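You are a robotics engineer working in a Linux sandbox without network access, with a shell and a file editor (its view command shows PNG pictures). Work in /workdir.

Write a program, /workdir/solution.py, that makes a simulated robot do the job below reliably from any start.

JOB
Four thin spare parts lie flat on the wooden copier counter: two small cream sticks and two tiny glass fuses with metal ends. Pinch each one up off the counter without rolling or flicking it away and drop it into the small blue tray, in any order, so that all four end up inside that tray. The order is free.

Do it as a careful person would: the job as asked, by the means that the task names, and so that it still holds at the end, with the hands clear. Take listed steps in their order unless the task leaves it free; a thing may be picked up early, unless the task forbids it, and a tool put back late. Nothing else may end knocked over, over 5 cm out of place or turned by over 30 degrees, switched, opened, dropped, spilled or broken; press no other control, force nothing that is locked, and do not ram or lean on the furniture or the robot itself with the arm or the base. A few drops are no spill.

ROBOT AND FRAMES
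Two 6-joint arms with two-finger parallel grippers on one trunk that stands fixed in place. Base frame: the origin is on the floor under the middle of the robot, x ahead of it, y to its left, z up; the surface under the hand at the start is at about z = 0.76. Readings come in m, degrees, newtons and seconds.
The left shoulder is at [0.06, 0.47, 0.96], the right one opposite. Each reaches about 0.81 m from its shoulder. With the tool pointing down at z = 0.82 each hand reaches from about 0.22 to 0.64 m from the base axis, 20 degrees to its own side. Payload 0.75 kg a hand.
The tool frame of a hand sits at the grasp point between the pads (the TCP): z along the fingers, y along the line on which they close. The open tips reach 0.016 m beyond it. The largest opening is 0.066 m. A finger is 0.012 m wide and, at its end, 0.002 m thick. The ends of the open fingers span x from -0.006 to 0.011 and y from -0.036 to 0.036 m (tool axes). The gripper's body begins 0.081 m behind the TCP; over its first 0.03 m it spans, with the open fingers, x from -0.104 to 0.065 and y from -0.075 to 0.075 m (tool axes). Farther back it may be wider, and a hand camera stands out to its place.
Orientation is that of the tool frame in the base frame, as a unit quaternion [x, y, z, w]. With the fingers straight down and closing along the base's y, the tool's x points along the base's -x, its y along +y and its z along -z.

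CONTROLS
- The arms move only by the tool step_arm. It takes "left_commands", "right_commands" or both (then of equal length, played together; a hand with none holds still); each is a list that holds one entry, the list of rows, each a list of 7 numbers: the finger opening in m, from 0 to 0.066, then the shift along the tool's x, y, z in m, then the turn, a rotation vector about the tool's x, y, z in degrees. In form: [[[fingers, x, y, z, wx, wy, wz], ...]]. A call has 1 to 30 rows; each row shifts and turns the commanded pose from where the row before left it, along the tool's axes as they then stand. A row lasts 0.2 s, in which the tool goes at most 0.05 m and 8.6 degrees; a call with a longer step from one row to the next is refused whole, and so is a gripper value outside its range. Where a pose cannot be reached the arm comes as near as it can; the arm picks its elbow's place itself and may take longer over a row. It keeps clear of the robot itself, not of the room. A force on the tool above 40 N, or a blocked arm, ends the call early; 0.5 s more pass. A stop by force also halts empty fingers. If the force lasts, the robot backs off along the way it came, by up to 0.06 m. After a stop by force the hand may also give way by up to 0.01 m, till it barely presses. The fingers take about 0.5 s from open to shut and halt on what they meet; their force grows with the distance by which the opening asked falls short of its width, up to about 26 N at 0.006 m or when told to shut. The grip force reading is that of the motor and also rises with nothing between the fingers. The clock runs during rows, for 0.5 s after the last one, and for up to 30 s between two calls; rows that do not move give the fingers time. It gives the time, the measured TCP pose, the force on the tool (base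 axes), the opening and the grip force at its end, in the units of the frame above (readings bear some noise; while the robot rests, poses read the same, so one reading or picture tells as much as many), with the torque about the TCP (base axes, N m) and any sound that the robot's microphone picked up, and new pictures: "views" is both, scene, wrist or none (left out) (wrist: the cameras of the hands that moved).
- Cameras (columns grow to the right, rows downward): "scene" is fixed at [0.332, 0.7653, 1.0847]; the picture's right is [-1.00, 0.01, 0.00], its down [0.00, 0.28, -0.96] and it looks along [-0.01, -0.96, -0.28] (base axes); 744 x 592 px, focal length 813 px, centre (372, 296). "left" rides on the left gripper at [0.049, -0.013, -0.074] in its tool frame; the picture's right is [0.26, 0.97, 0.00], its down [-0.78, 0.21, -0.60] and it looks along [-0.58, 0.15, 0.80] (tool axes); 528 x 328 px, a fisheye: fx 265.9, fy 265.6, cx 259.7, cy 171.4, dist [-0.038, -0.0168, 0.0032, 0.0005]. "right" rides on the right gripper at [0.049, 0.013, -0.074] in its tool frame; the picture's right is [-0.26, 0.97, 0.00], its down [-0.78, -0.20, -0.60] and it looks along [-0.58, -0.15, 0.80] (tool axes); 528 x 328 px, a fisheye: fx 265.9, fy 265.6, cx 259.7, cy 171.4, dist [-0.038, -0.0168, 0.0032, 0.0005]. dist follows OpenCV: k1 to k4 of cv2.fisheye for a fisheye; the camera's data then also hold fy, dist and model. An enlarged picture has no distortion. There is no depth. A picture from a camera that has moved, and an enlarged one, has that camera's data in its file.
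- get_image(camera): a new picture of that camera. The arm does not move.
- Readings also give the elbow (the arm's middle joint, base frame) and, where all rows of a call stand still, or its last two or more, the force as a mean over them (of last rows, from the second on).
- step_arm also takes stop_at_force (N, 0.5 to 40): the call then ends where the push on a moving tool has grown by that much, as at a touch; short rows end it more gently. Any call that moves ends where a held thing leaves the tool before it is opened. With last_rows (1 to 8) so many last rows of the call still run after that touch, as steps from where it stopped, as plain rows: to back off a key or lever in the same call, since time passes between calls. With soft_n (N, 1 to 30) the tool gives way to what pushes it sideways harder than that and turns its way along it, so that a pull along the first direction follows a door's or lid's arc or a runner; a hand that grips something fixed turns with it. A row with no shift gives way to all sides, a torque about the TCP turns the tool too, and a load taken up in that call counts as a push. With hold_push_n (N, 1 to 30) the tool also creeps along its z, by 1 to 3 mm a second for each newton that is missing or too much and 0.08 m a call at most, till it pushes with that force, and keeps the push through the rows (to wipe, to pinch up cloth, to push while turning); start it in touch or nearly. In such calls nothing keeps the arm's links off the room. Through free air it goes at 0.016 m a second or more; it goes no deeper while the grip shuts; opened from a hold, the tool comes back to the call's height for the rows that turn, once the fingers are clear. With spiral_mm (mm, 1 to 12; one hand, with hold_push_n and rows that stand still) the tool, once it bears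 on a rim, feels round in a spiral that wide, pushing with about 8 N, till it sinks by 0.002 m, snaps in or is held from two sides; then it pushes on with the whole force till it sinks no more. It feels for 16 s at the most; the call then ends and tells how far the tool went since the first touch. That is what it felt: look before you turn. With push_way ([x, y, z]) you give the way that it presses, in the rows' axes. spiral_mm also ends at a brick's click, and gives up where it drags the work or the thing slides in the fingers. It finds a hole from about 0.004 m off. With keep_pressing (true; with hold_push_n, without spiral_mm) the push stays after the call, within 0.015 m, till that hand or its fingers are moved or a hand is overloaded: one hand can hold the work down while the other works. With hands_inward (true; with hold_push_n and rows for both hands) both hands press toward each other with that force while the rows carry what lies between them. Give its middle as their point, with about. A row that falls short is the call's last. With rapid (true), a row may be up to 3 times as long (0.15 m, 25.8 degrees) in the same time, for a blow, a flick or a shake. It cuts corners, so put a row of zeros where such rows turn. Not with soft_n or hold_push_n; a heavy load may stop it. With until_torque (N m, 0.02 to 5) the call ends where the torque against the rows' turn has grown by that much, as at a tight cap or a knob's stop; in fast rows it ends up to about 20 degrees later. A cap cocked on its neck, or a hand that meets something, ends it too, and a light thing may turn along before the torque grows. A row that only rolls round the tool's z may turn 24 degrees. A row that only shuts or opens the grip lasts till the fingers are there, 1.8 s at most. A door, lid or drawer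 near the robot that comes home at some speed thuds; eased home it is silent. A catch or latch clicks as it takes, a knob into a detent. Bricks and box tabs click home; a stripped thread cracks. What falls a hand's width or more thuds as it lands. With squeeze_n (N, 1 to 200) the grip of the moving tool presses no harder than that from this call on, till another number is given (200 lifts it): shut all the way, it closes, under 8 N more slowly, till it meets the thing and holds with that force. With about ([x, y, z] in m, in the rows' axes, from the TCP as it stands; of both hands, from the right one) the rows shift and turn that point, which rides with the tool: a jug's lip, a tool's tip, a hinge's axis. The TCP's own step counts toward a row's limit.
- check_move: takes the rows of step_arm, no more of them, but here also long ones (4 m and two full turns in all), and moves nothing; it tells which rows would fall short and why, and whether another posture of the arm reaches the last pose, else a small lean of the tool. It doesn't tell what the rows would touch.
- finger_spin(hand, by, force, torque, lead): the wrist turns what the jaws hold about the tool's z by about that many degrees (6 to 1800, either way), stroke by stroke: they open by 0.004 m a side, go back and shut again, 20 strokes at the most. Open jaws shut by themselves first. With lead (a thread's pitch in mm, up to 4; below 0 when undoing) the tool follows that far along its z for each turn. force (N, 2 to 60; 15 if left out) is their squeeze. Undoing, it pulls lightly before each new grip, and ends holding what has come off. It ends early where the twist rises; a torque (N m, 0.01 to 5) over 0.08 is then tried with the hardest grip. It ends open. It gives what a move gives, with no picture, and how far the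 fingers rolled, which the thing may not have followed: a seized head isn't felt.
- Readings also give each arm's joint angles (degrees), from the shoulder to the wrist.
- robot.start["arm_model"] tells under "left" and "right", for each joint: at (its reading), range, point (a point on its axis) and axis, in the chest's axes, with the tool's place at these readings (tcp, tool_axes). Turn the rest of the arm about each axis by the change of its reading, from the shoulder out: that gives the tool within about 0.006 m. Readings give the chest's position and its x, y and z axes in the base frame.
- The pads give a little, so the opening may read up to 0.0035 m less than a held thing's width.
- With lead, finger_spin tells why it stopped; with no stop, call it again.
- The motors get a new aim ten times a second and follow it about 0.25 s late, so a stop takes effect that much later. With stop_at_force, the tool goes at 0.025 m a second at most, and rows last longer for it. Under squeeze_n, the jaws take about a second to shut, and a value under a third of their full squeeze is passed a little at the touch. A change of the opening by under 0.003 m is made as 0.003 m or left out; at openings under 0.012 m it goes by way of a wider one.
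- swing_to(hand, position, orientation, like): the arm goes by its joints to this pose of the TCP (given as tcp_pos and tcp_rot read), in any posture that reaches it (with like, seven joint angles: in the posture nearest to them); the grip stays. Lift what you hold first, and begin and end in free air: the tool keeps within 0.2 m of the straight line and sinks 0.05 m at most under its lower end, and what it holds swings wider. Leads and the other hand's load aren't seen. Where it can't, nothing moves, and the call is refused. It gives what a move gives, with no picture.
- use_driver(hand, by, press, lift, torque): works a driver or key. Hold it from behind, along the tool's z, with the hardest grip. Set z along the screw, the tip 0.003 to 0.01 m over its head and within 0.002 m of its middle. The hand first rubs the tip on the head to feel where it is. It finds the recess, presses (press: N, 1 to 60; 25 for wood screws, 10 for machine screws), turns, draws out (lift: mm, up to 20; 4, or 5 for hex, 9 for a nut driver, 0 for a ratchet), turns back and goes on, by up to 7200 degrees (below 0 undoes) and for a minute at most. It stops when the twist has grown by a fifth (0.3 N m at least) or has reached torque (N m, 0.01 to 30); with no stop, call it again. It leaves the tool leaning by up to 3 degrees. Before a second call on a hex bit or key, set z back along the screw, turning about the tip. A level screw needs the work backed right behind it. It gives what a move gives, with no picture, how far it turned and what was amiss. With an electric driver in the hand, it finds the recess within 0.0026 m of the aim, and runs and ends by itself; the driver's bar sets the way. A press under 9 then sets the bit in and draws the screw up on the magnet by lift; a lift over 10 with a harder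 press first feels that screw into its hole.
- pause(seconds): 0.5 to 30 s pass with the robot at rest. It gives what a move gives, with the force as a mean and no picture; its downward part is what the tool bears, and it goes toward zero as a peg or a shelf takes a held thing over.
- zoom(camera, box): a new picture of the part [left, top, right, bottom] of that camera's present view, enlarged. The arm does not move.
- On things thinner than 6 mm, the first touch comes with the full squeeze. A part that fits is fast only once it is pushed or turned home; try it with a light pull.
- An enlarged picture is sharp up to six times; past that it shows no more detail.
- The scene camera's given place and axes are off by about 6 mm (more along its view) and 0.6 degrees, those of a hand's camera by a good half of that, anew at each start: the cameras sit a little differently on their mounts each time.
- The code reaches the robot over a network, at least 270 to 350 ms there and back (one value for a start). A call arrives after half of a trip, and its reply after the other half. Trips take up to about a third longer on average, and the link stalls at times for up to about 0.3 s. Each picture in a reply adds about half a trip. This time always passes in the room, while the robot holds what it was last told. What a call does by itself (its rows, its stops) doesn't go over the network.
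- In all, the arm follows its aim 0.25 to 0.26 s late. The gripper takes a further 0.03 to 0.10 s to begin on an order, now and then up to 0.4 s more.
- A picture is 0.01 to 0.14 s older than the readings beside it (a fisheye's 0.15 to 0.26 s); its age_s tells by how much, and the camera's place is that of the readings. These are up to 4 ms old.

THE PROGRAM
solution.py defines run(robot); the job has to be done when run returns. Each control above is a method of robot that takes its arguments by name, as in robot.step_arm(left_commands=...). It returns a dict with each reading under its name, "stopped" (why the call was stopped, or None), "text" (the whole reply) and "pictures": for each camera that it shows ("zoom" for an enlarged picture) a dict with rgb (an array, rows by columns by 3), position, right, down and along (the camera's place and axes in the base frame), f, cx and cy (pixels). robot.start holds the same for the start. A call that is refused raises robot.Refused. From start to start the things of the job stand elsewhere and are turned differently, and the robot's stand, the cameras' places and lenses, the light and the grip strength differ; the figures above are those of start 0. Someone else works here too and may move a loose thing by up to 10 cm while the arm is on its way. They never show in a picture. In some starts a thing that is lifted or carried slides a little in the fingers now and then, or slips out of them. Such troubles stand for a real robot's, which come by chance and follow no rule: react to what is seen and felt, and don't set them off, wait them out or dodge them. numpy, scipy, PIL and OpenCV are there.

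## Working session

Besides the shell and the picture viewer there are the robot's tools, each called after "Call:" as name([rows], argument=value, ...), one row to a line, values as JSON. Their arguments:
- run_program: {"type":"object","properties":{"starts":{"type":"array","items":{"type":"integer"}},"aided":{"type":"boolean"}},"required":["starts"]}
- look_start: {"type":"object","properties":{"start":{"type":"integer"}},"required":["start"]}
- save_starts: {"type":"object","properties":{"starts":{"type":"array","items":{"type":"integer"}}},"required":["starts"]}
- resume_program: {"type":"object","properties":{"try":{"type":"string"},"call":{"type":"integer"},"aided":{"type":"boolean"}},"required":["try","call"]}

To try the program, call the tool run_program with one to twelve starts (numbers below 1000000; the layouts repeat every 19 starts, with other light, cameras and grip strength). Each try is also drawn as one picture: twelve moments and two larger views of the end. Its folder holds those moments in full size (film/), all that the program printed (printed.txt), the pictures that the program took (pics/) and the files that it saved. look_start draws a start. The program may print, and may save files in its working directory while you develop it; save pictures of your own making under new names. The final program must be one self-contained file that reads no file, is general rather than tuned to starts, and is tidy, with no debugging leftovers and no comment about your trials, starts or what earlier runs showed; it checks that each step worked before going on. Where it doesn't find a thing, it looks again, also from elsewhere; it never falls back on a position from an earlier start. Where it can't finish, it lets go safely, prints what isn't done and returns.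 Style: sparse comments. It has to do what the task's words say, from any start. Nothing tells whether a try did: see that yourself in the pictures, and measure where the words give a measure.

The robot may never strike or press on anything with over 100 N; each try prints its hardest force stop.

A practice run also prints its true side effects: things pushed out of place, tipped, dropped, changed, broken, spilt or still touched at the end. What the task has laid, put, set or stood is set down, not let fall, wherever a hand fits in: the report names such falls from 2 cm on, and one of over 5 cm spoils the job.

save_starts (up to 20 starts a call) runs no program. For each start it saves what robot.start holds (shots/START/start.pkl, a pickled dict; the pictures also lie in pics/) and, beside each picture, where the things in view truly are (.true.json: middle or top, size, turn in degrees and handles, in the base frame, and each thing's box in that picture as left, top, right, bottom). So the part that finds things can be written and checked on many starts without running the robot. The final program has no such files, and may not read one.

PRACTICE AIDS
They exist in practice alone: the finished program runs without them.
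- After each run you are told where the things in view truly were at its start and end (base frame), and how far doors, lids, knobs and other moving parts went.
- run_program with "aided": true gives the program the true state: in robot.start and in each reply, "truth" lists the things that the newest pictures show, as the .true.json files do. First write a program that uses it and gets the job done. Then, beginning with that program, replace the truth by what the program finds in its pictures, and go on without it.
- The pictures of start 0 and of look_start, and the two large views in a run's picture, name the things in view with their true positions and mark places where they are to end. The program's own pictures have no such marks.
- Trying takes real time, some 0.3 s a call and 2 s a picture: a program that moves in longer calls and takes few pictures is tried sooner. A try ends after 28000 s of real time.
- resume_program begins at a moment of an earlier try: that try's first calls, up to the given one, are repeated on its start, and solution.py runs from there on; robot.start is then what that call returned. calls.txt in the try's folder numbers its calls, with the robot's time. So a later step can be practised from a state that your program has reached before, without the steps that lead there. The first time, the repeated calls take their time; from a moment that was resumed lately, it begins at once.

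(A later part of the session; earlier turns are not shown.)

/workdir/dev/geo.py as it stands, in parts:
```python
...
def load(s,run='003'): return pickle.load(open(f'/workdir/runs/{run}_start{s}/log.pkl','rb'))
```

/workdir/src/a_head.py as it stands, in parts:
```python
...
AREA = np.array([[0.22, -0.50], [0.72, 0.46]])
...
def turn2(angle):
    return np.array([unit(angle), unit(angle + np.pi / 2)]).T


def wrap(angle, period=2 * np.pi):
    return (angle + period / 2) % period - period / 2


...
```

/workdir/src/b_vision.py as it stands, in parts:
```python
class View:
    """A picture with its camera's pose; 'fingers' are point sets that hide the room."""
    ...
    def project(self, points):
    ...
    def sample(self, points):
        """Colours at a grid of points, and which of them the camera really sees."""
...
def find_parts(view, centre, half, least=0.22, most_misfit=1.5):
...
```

```bash
cd /workdir/dev; cat > t3.py <<'E'
import sys,time
from t1 import *
D=pickle.load(open('views.pkl','rb'))
tags=sys.argv[1].split(',')
miss=[];fp=[]
for n,(s,sd,tag,va,h,T) in enumerate(D):
    if tag not in tags: continue
    v=View(*va); t0=time.time()
    if tag.endswith('zoom') and tag!='trayzoom' or tag=='low':
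        tt=min(T,key=lambda t:np.linalg.norm(np.array(t['centre'][:2])-h[:2])) if T else None
        P=find_parts(v,h[:2],(0.06,0.06),most_misfit=3)
    else: P=find_parts(v,AREA.mean(0),np.ptp(AREA,axis=0)/2,most_misfit=3)
    line=f'{n} {s} {sd[0]} {tag} {time.time()-t0:.1f}s'
    for t in T:
        c=np.array(t['centre']); vis=v.sample(c[None,None]+np.zeros((1,1,3)))[1][0,0]
        m=[p for p in P if np.linalg.norm(p.xy-c[:2])<0.015]
        if m:
            p=m[0]; P.remove(p); yaw=np.radians(t['yaw']+90); e=(p.xy-c[:2])@turn2(yaw)*1000
            line+=f"\n    {t['name'][:5]}{'' if (p.kind=='fuse')==(t['name']=='glass fuse') else ' KIND!'} d{np.linalg.norm(c-v.position):.2f} e{e.round(1)} yaw{np.degrees(wrap(p.yaw-yaw,np.pi)):.1f} sc{p.score:.2f} mis{p.misfit:.1f} {np.array(p.dbg).round(2)}"
        elif vis and (np.linalg.norm(c[:2]-h[:2])<0.05 or not(tag.endswith('zoom') or tag=='low')): line+=f"\n    MISS {t['name']} d{np.linalg.norm(c-v.position):.2f}"
    for p in P:
        if p.misfit<1.5: line+=f"\n    FALSE {p.xy} {p.kind} sc{p.score:.2f} mis{p.misfit:.1f} {np.array(p.dbg).round(2)}"
    print(line)
E
python3 t3.py lowzoom,hoverzoom | awk '/^[0-9]/{printf "\n%s",$0;next}{printf " |%s",$0}' | sed 's/  */ /g'
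```

```text
10 0 l hoverzoom 0.3s | bridg d0.20 e[-1.3 1.1] yaw-0.2 sc0.79 mis0.1 [40. 8. 0.76 0.59 -0.35 -1.02]
12 0 l lowzoom 0.1s
14 0 l hoverzoom 0.6s | glass d0.20 e[-0.3 2. ] yaw-0.6 sc0.65 mis0.3 [32.5 5.5 0.73 0. -0.37 -1.04] | FALSE [0.33 0.21] fuse sc0.39 mis0.8 [29. 7.5 0.22 -0.4 -0.59 -0.45] | FALSE [0.33 0.17] fuse sc0.35 mis0.7 [22.25 7. 0.25 -0.43 -0.72 -0.64] | FALSE [0.34 0.25] fuse sc0.28 mis1.0 [15.5 6.12 0.29 -0.49 -0.53 -0.55]
16 0 l lowzoom 0.3s | glass d0.15 e[0.8 0.9] yaw-0.9 sc0.58 mis0.4 [32.5 5.25 0.71 0.01 -0.36 -1.01] | FALSE [0.34 0.22] fuse sc0.36 mis0.9 [24.5 4.5 0.46 -0.59 -0.67 -0.54]
27 0 r hoverzoom 0.2s | bridg d0.19 e[2.4 1.2] yaw-0.3 sc0.87 mis0.1 [40.5 8.5 0.74 0.55 -0.45 -1.24]
29 0 r lowzoom 0.2s | bridg d0.15 e[2.7 1.5] yaw-0.8 sc0.86 mis0.1 [40.5 8.5 0.69 0.53 -0.45 -1.35]
31 0 r hoverzoom 0.1s | glass d0.21 e[ 1.2 -2.3] yaw-0.0 sc0.84 mis0.1 [32.5 5.75 0.83 0.13 -0.35 -1.21]
33 0 r lowzoom 0.1s | glass d0.15 e[ 1.5 -2.4] yaw0.2 sc0.89 mis0.3 [32.5 5.5 0.84 0.19 -0.34 -1.18]
44 10 l hoverzoom 0.6s | bridg d0.20 e[-0.8 -1.7] yaw1.0 sc0.89 mis0.0 [40. 8.5 0.95 0.57 -0.33 -1.17] | glass d0.22 e[-1.1 0.1] yaw3.2 sc0.68 mis0.1 [32.5 6.25 0.9 0. -0.33 -1.23]
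46 10 l lowzoom 0.6s | bridg d0.15 e[-1. -1.] yaw1.5 sc0.87 mis0.1 [40.5 8.5 0.91 0.57 -0.34 -1.16] | glass d0.18 e[11.5 -1. ] yaw-9.9 sc0.62 mis1.5 [ 7.25 6.25 0.85 0.14 -0.34 -1.22] | FALSE [0.33 0.13] fuse sc0.40 mis1.0 [16. 7.62 0.59 -0.21 -0.4 -1.1 ]
48 10 l hoverzoom 0.5s | bridg KIND! d0.20 e[ 5.7 -2. ] yaw0.4 sc0.82 mis1.1 [28.25 8.25 0.92 0.55 -0.32 -1.17] | glass d0.21 e[-1.2 1. ] yaw0.1 sc0.87 mis0.3 [32.5 5.5 0.79 0.11 -0.32 -1.11] | FALSE [0.39 0.04] fuse sc0.77 mis1.0 [30.75 4.5 0.74 -0.45 -0.13 -0.75]
50 10 l lowzoom 0.4s | glass d0.15 e[-0.9 0.3] yaw0.5 sc0.83 mis0.3 [32.5 5.38 0.73 0.1 -0.32 -1.08]
61 10 r hoverzoom 0.9s | bridg d0.20 e[ 0.6 -3.8] yaw-0.0 sc0.84 mis0.2 [40. 8. 0.84 0.54 -0.31 -0.99] | glass d0.19 e[3.4 0. ] yaw0.3 sc0.80 mis0.6 [32. 5. 0.83 0.12 -0.28 -1.03] | FALSE [0.6 0. ] fuse sc0.48 mis1.3 [30.25 5.88 0.16 -0.3 -1.1 -1.02]
63 10 r lowzoom 0.9s | bridg d0.14 e[ 0.7 -5.8] yaw0.4 sc0.80 mis0.2 [40.5 8. 0.69 0.55 -0.31 -1.11] | MISS glass fuse d0.13
65 10 r hoverzoom 1.0s | bridg d0.22 e[-1.5 -4.1] yaw0.2 sc0.84 mis0.0 [40. 8.25 0.83 0.53 -0.31 -1.04] | glass d0.22 e[ 3.9 -1.1] yaw-0.0 sc0.76 mis0.1 [32. 5.75 0.85 0.05 -0.29 -1.03] | FALSE [ 0.6 -0.03] fuse sc0.44 mis0.9 [19. 4.5 0.39 -0.03 -0.65 -1. ]
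67 10 r lowzoom 0.7s | bridg d0.15 e[ 2.6 -5.5] yaw0.9 sc0.83 mis1.3 [33.25 8. 0.79 0.52 -0.31 -1.01] | glass d0.15 e[ 4.3 -0.5] yaw0.9 sc0.74 mis0.3 [32. 5.5 0.88 0.05 -0.29 -1.04]
78 13 l hoverzoom 0.2s | bridg d0.21 e[ 4. -0.1] yaw0.4 sc0.86 mis0.1 [40.25 8. 0.89 0.64 -0.38 -1.11] | glass d0.20 e[2.7 2.1] yaw-0.3 sc0.84 mis0.4 [31.75 5.25 0.98 0.01 -0.35 -1.18]
80 13 l lowzoom 0.3s | bridg d0.15 e[5.7 0.3] yaw-0.1 sc0.86 mis0.2 [40.5 8. 0.92 0.63 -0.38 -1.12] | glass d0.14 e[-5.6 3.3] yaw0.8 sc0.66 mis1.2 [12.75 5.62 0.76 -0.01 -0.38 -1.09]
82 13 l hoverzoom 0.1s | bridg d0.19 e[1.8 1.2] yaw-0.5 sc0.79 mis0.2 [40. 8.38 0.97 0.57 -0.39 -1.17] | glass d0.19 e[1.6 1.7] yaw-1.6 sc0.94 mis0.1 [32. 5.75 0.96 0.02 -0.35 -1.3 ]
84 13 l lowzoom 0.2s | bridg d0.15 e[2.3 1.9] yaw-0.5 sc0.80 mis0.2 [40. 8.38 1. 0.56 -0.38 -1.15] | glass d0.15 e[2.1 2.5] yaw-0.5 sc0.94 mis0.1 [32.25 6. 0.94 0.02 -0.35 -1.29]
95 13 r hoverzoom 1.0s | bridg d0.19 e[-1.6 1.5] yaw1.3 sc0.86 mis0.2 [40.25 8. 0.85 0.52 -0.41 -1.1 ] | glass d0.19 e[-0.1 0.2] yaw1.5 sc0.53 mis0.5 [32. 5. 0.51 -0.01 -0.37 -0.88] | FALSE [ 0.42 -0.11] stick sc0.79 mis1.2 [46. 7.13 0.9 -0.13 -1.1 -0.41] | FALSE [ 0.46 -0.1 ] fuse sc0.39 mis0.9 [16.25 6.63 0.21 0.09 0.59 0.54]
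97 13 r lowzoom 0.9s | bridg d0.15 e[-2.1 2.1] yaw1.7 sc0.81 mis0.2 [40.5 8. 0.78 0.5 -0.41 -1.1 ] | FALSE [ 0.38 -0.1 ] fuse sc0.81 mis1.1 [14.5 4.5 0.55 -0.36 0.47 -0.95] | FALSE [ 0.41 -0.11] stick sc0.78 mis1.4 [38.5 5.62 1. -0.36 -1.13 -0.41] | FALSE [ 0.38 -0.09] fuse sc0.75 mis0.8 [26.25 4.5 0.5 0.07 0.61 0.35] | FALSE [ 0.44 -0.11] stick sc0.49 mis1.1 [41. 6.75 0.58 0.06 -0.87 -0.42]
99 13 r hoverzoom 0.4s | bridg d0.22 e[-1.3 0.1] yaw1.2 sc0.73 mis0.4 [40. 9.25 0.76 0.61 -0.42 -1.03] | glass d0.19 e[ 0.6 -0.6] yaw1.5 sc0.78 mis0.3 [32.5 5.5 0.83 0.08 -0.35 -1.19] | FALSE [ 0.41 -0.11] fuse sc0.69 mis0.7 [27.75 5.5 0.65 -0.13 -0.66 -0.42] | FALSE [ 0.38 -0.1 ] fuse sc0.41 mis1.2 [17.75 4.5 0.35 -0.47 -0.83 -0.99]
101 13 r lowzoom 0.2s | glass d0.15 e[ 1.7 -0.1] yaw1.4 sc0.78 mis0.4 [32.5 5.25 0.86 0.11 -0.35 -1.14]
112 16 l hoverzoom 0.6s | bridg d0.20 e[0. 0.2] yaw-0.7 sc0.96 mis0.1 [40.25 8.25 0.94 0.58 -0.4 -1.21] | FALSE [0.28 0.16] fuse sc0.37 mis1.0 [30.5 8.12 0.52 -0.44 -0.38 -0.72] | FALSE [0.27 0.16] stick sc0.36 mis1.0 [35.75 6.88 0.36 -0.5 -0.59 -0.37] | FALSE [0.28 0.12] fuse sc0.33 mis0.9 [30. 6.5 0.21 -0.46 -0.71 -0.65]
114 16 l lowzoom 0.3s | bridg d0.15 e[0.2 0.9] yaw-1.1 sc0.97 mis0.1 [40.5 8.25 0.95 0.57 -0.4 -1.25] | FALSE [0.28 0.17] fuse sc0.33 mis0.7 [21. 5. 0.47 -1.02 -0.63 -0.56] | FALSE [0.28 0.14] fuse sc0.24 mis1.3 [10.75 5.62 0.39 -0.3 -0.82 -0.67]
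116 16 l hoverzoom 0.1s | glass d0.21 e[2.4 0.7] yaw-0.4 sc0.72 mis0.4 [32.5 5.25 0.68 0.12 -0.38 -1.09]
118 16 l lowzoom 0.1s | glass d0.15 e[2.8 0.5] yaw-0.8 sc0.73 mis0.4 [32.5 5.25 0.7 0.14 -0.37 -1.08]
129 16 r hoverzoom 0.1s | bridg d0.20 e[ 1.5 -2.3] yaw1.1 sc0.91 mis0.1 [40. 8. 0.89 0.55 -0.39 -1.25]
131 16 r lowzoom 0.1s | bridg d0.16 e[ 2.2 -3. ] yaw1.5 sc0.94 mis0.2 [40.5 8. 0.85 0.56 -0.4 -1.28]
133 16 r hoverzoom 0.3s | bridg d0.21 e[ 1. -3.7] yaw0.2 sc0.77 mis0.2 [40.75 8.25 0.81 0.55 -0.37 -1.02] | glass d0.22 e[-1.6 3.2] yaw0.1 sc0.78 mis0.1 [32. 6.12 0.85 0.2 -0.37 -1.17]
135 16 r lowzoom 0.2s | bridg KIND! d0.15 e[-8.3 -3.5] yaw0.9 sc0.67 mis1.2 [20.75 8.5 0.79 0.55 -0.38 -1. ] | glass KIND! d0.16 e[-1.4 2.9] yaw-1.1 sc0.67 mis1.5 [32.5 6. 0.76 0.2 -0.36 -1.23]
146 8 l hoverzoom 0.2s | bridg d0.20 e[3.6 1.1] yaw-1.1 sc0.83 mis0.1 [40.5 8.5 0.8 0.58 -0.35 -1.18]
148 8 l lowzoom 0.2s | bridg d0.15 e[5.2 1.7] yaw-1.5 sc0.83 mis0.1 [40.5 8.12 0.81 0.59 -0.35 -1.19]
150 8 l hoverzoom 0.7s | glass d0.20 e[-0.5 -0.8] yaw-1.0 sc0.80 mis0.3 [33.25 5.62 0.83 0.16 -0.29 -1.04] | FALSE [0.28 0.19] fuse sc0.40 mis1.1 [13.5 5. 0.36 -0.42 -0.66 -0.92] | FALSE [0.28 0.15] fuse sc0.36 mis1.1 [30.5 8.12 0.18 -0.07 -0.34 -0.5 ] | FALSE [0.28 0.13] fuse sc0.35 mis1.4 [ 9. 5.38 0.46 -0.44 -0.87 -0.75]
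152 8 l lowzoom 0.2s | glass d0.15 e[-2.2 -2.4] yaw-0.2 sc0.81 mis0.3 [33.5 5.75 0.84 0.14 -0.3 -1.08]
163 8 r hoverzoom 0.4s | bridg d0.20 e[1.6 3.7] yaw-0.3 sc0.90 mis0.2 [40.75 8.5 0.83 0.57 -0.43 -1.33] | glass KIND! d0.20 e[2.4 3. ] yaw-0.5 sc0.75 mis1.6 [32.5 5.5 0.77 0.28 -0.33 -1. ]
165 8 r lowzoom 0.2s | bridg d0.15 e[1.3 4.1] yaw0.1 sc0.98 mis0.2 [40.75 8.5 1.01 0.6 -0.43 -1.35]
167 8 r hoverzoom 0.2s | bridg d0.21 e[1.1 3.5] yaw0.4 sc0.86 mis0.4 [41.75 8.5 1.03 0.55 -0.42 -1.29] | glass d0.19 e[3.3 2.7] yaw-0.2 sc0.75 mis0.2 [32.75 5.75 0.74 0.2 -0.34 -1.2 ]
169 8 r lowzoom 0.2s | glass KIND! d0.15 e[3.7 3.4] yaw-1.2 sc0.97 mis1.4 [33. 6.12 1. 0.21 -0.33 -1.31]
180 17 l hoverzoom 0.8s | bridg d0.17 e[ 1.2 -1.3] yaw-0.0 sc0.83 mis0.1 [39.5 8.5 0.9 0.59 -0.3 -1.01] | FALSE [0.6 0.23] fuse sc0.24 mis0.9 [22. 4.5 0.31 -0.08 -0.6 -0.59]
182 17 l lowzoom 0.5s
184 17 l hoverzoom 0.2s | glass d0.14 e[-0.2 1.5] yaw-1.4 sc0.92 mis0.1 [32.5 6.25 0.94 0.05 -0.27 -1.23]
186 17 l lowzoom 0.5s | glass KIND! d0.10 e[-1.3 1.3] yaw-2.9 sc0.67 mis1.1 [35.75 6. 0.48 0.25 -0.24 -1.27]
197 17 r hoverzoom 0.7s | bridg d0.19 e[0.7 2.7] yaw-2.5 sc0.86 mis0.1 [39.75 8.5 0.92 0.63 -0.34 -1.11] | FALSE [ 0.29 -0.13] fuse sc0.41 mis0.4 [25. 6.75 0.43 -0.57 -0.56 -0.33] | FALSE [ 0.3 -0.17] stick sc0.25 mis0.9 [39. 8.88 0.21 -0.34 -0.67 -0.56]
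199 17 r lowzoom 0.4s | bridg d0.15 e[0.4 3.7] yaw-2.7 sc0.98 mis0.1 [39.75 8.38 1.03 0.62 -0.35 -1.14] | FALSE [ 0.33 -0.13] stick sc0.34 mis1.4 [40.25 5.62 0.64 0.52 -1.09 -0.51] | FALSE [ 0.31 -0.16] stick sc0.22 mis1.3 [43.75 5.75 0.25 -0.47 -0.61 -0.54]
201 17 r hoverzoom 0.1s | glass d0.20 e[ 0.4 -2.7] yaw-2.1 sc0.81 mis0.2 [32.5 5.62 0.74 0.15 -0.32 -1.13]
203 17 r lowzoom 0.1s | glass KIND! d0.14 e[ 1. -3.5] yaw-2.7 sc0.74 mis1.7 [32.25 5.38 0.77 0.22 -0.31 -1.22]
```

```bash
cd /workdir/dev; cat > t4.py <<'E'
from t1 import *
D=pickle.load(open('views.pkl','rb'))
ims=[]
for n in (9,11,26,47,62,94,96,132,166,179,196,198):
    s,sd,tag,va,h,T=D[n]; v=View(*va); im=v.rgb.copy()
    for f in v.fingers:
        for p in v.project(f): cv2.circle(im,(int(p[0]),int(p[1])),2,(0,255,0),-1)
    ims.append(im)
rows=[np.hstack(ims[i:i+3]) for i in range(0,12,3)]
cv2.imwrite('/workdir/pics/m1.png',np.vstack(rows)[...,::-1])
d=pickle.load(open('../shots/0/start.pkl','rb')); print(d['arm_model']['left']); print(d.keys())
E
python3 t4.py
```

```text
{'at': [41.38, 10.63, 0.0, 82.72, 0.0, 87.42, 41.26], 'range': [[-175.0, 175.0], [-104.0, 70.0], [0.0, 0.0], [2.0, 178.0], [-175.0, 175.0], [-105.0, 126.0], [-175.0, 175.0]], 'point': [[0.06, 0.47, -0.048], [0.06, 0.47, 0.0], [0.06, 0.47, 0.0], [0.1455, 0.3947, 0.2839], [0.2953, 0.2627, 0.2722], [0.3702, 0.1968, 0.2663], [0.3691, 0.1977, 0.1616]], 'axis': [[0.0, 0.0, -1.0], [0.661, 0.7504, 0.0], [0.0, 0.0, 0.0], [0.661, 0.7504, 0.0], [-0.7491, 0.6599, 0.0585], [0.661, 0.7504, 0.0], [0.0102, -0.0089, 0.9999]], 'slides': [False, False, False, False, False, False, False], 'tcp': [0.3682, 0.1985, 0.0666], 'tool_axes': [[-1.0, 0.0012, 0.0094], [0.0013, 1.0, 0.0089], [-0.0094, 0.0089, -0.9999]]}
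dict_keys(['stopped', 'text', 't', 'left_tcp_pos', 'left_tcp_rot', 'left_force', 'left_wrist_torque', 'left_grip_width', 'left_gripper_force', 'left_joint angles', 'left_elbow', 'right_tcp_pos', 'right_tcp_rot', 'right_force', 'right_wrist_torque', 'right_grip_width', 'right_gripper_force', 'right_joint angles', 'right_elbow', 'chest position', 'chest axes', 'pictures', 'arm_model'])
```

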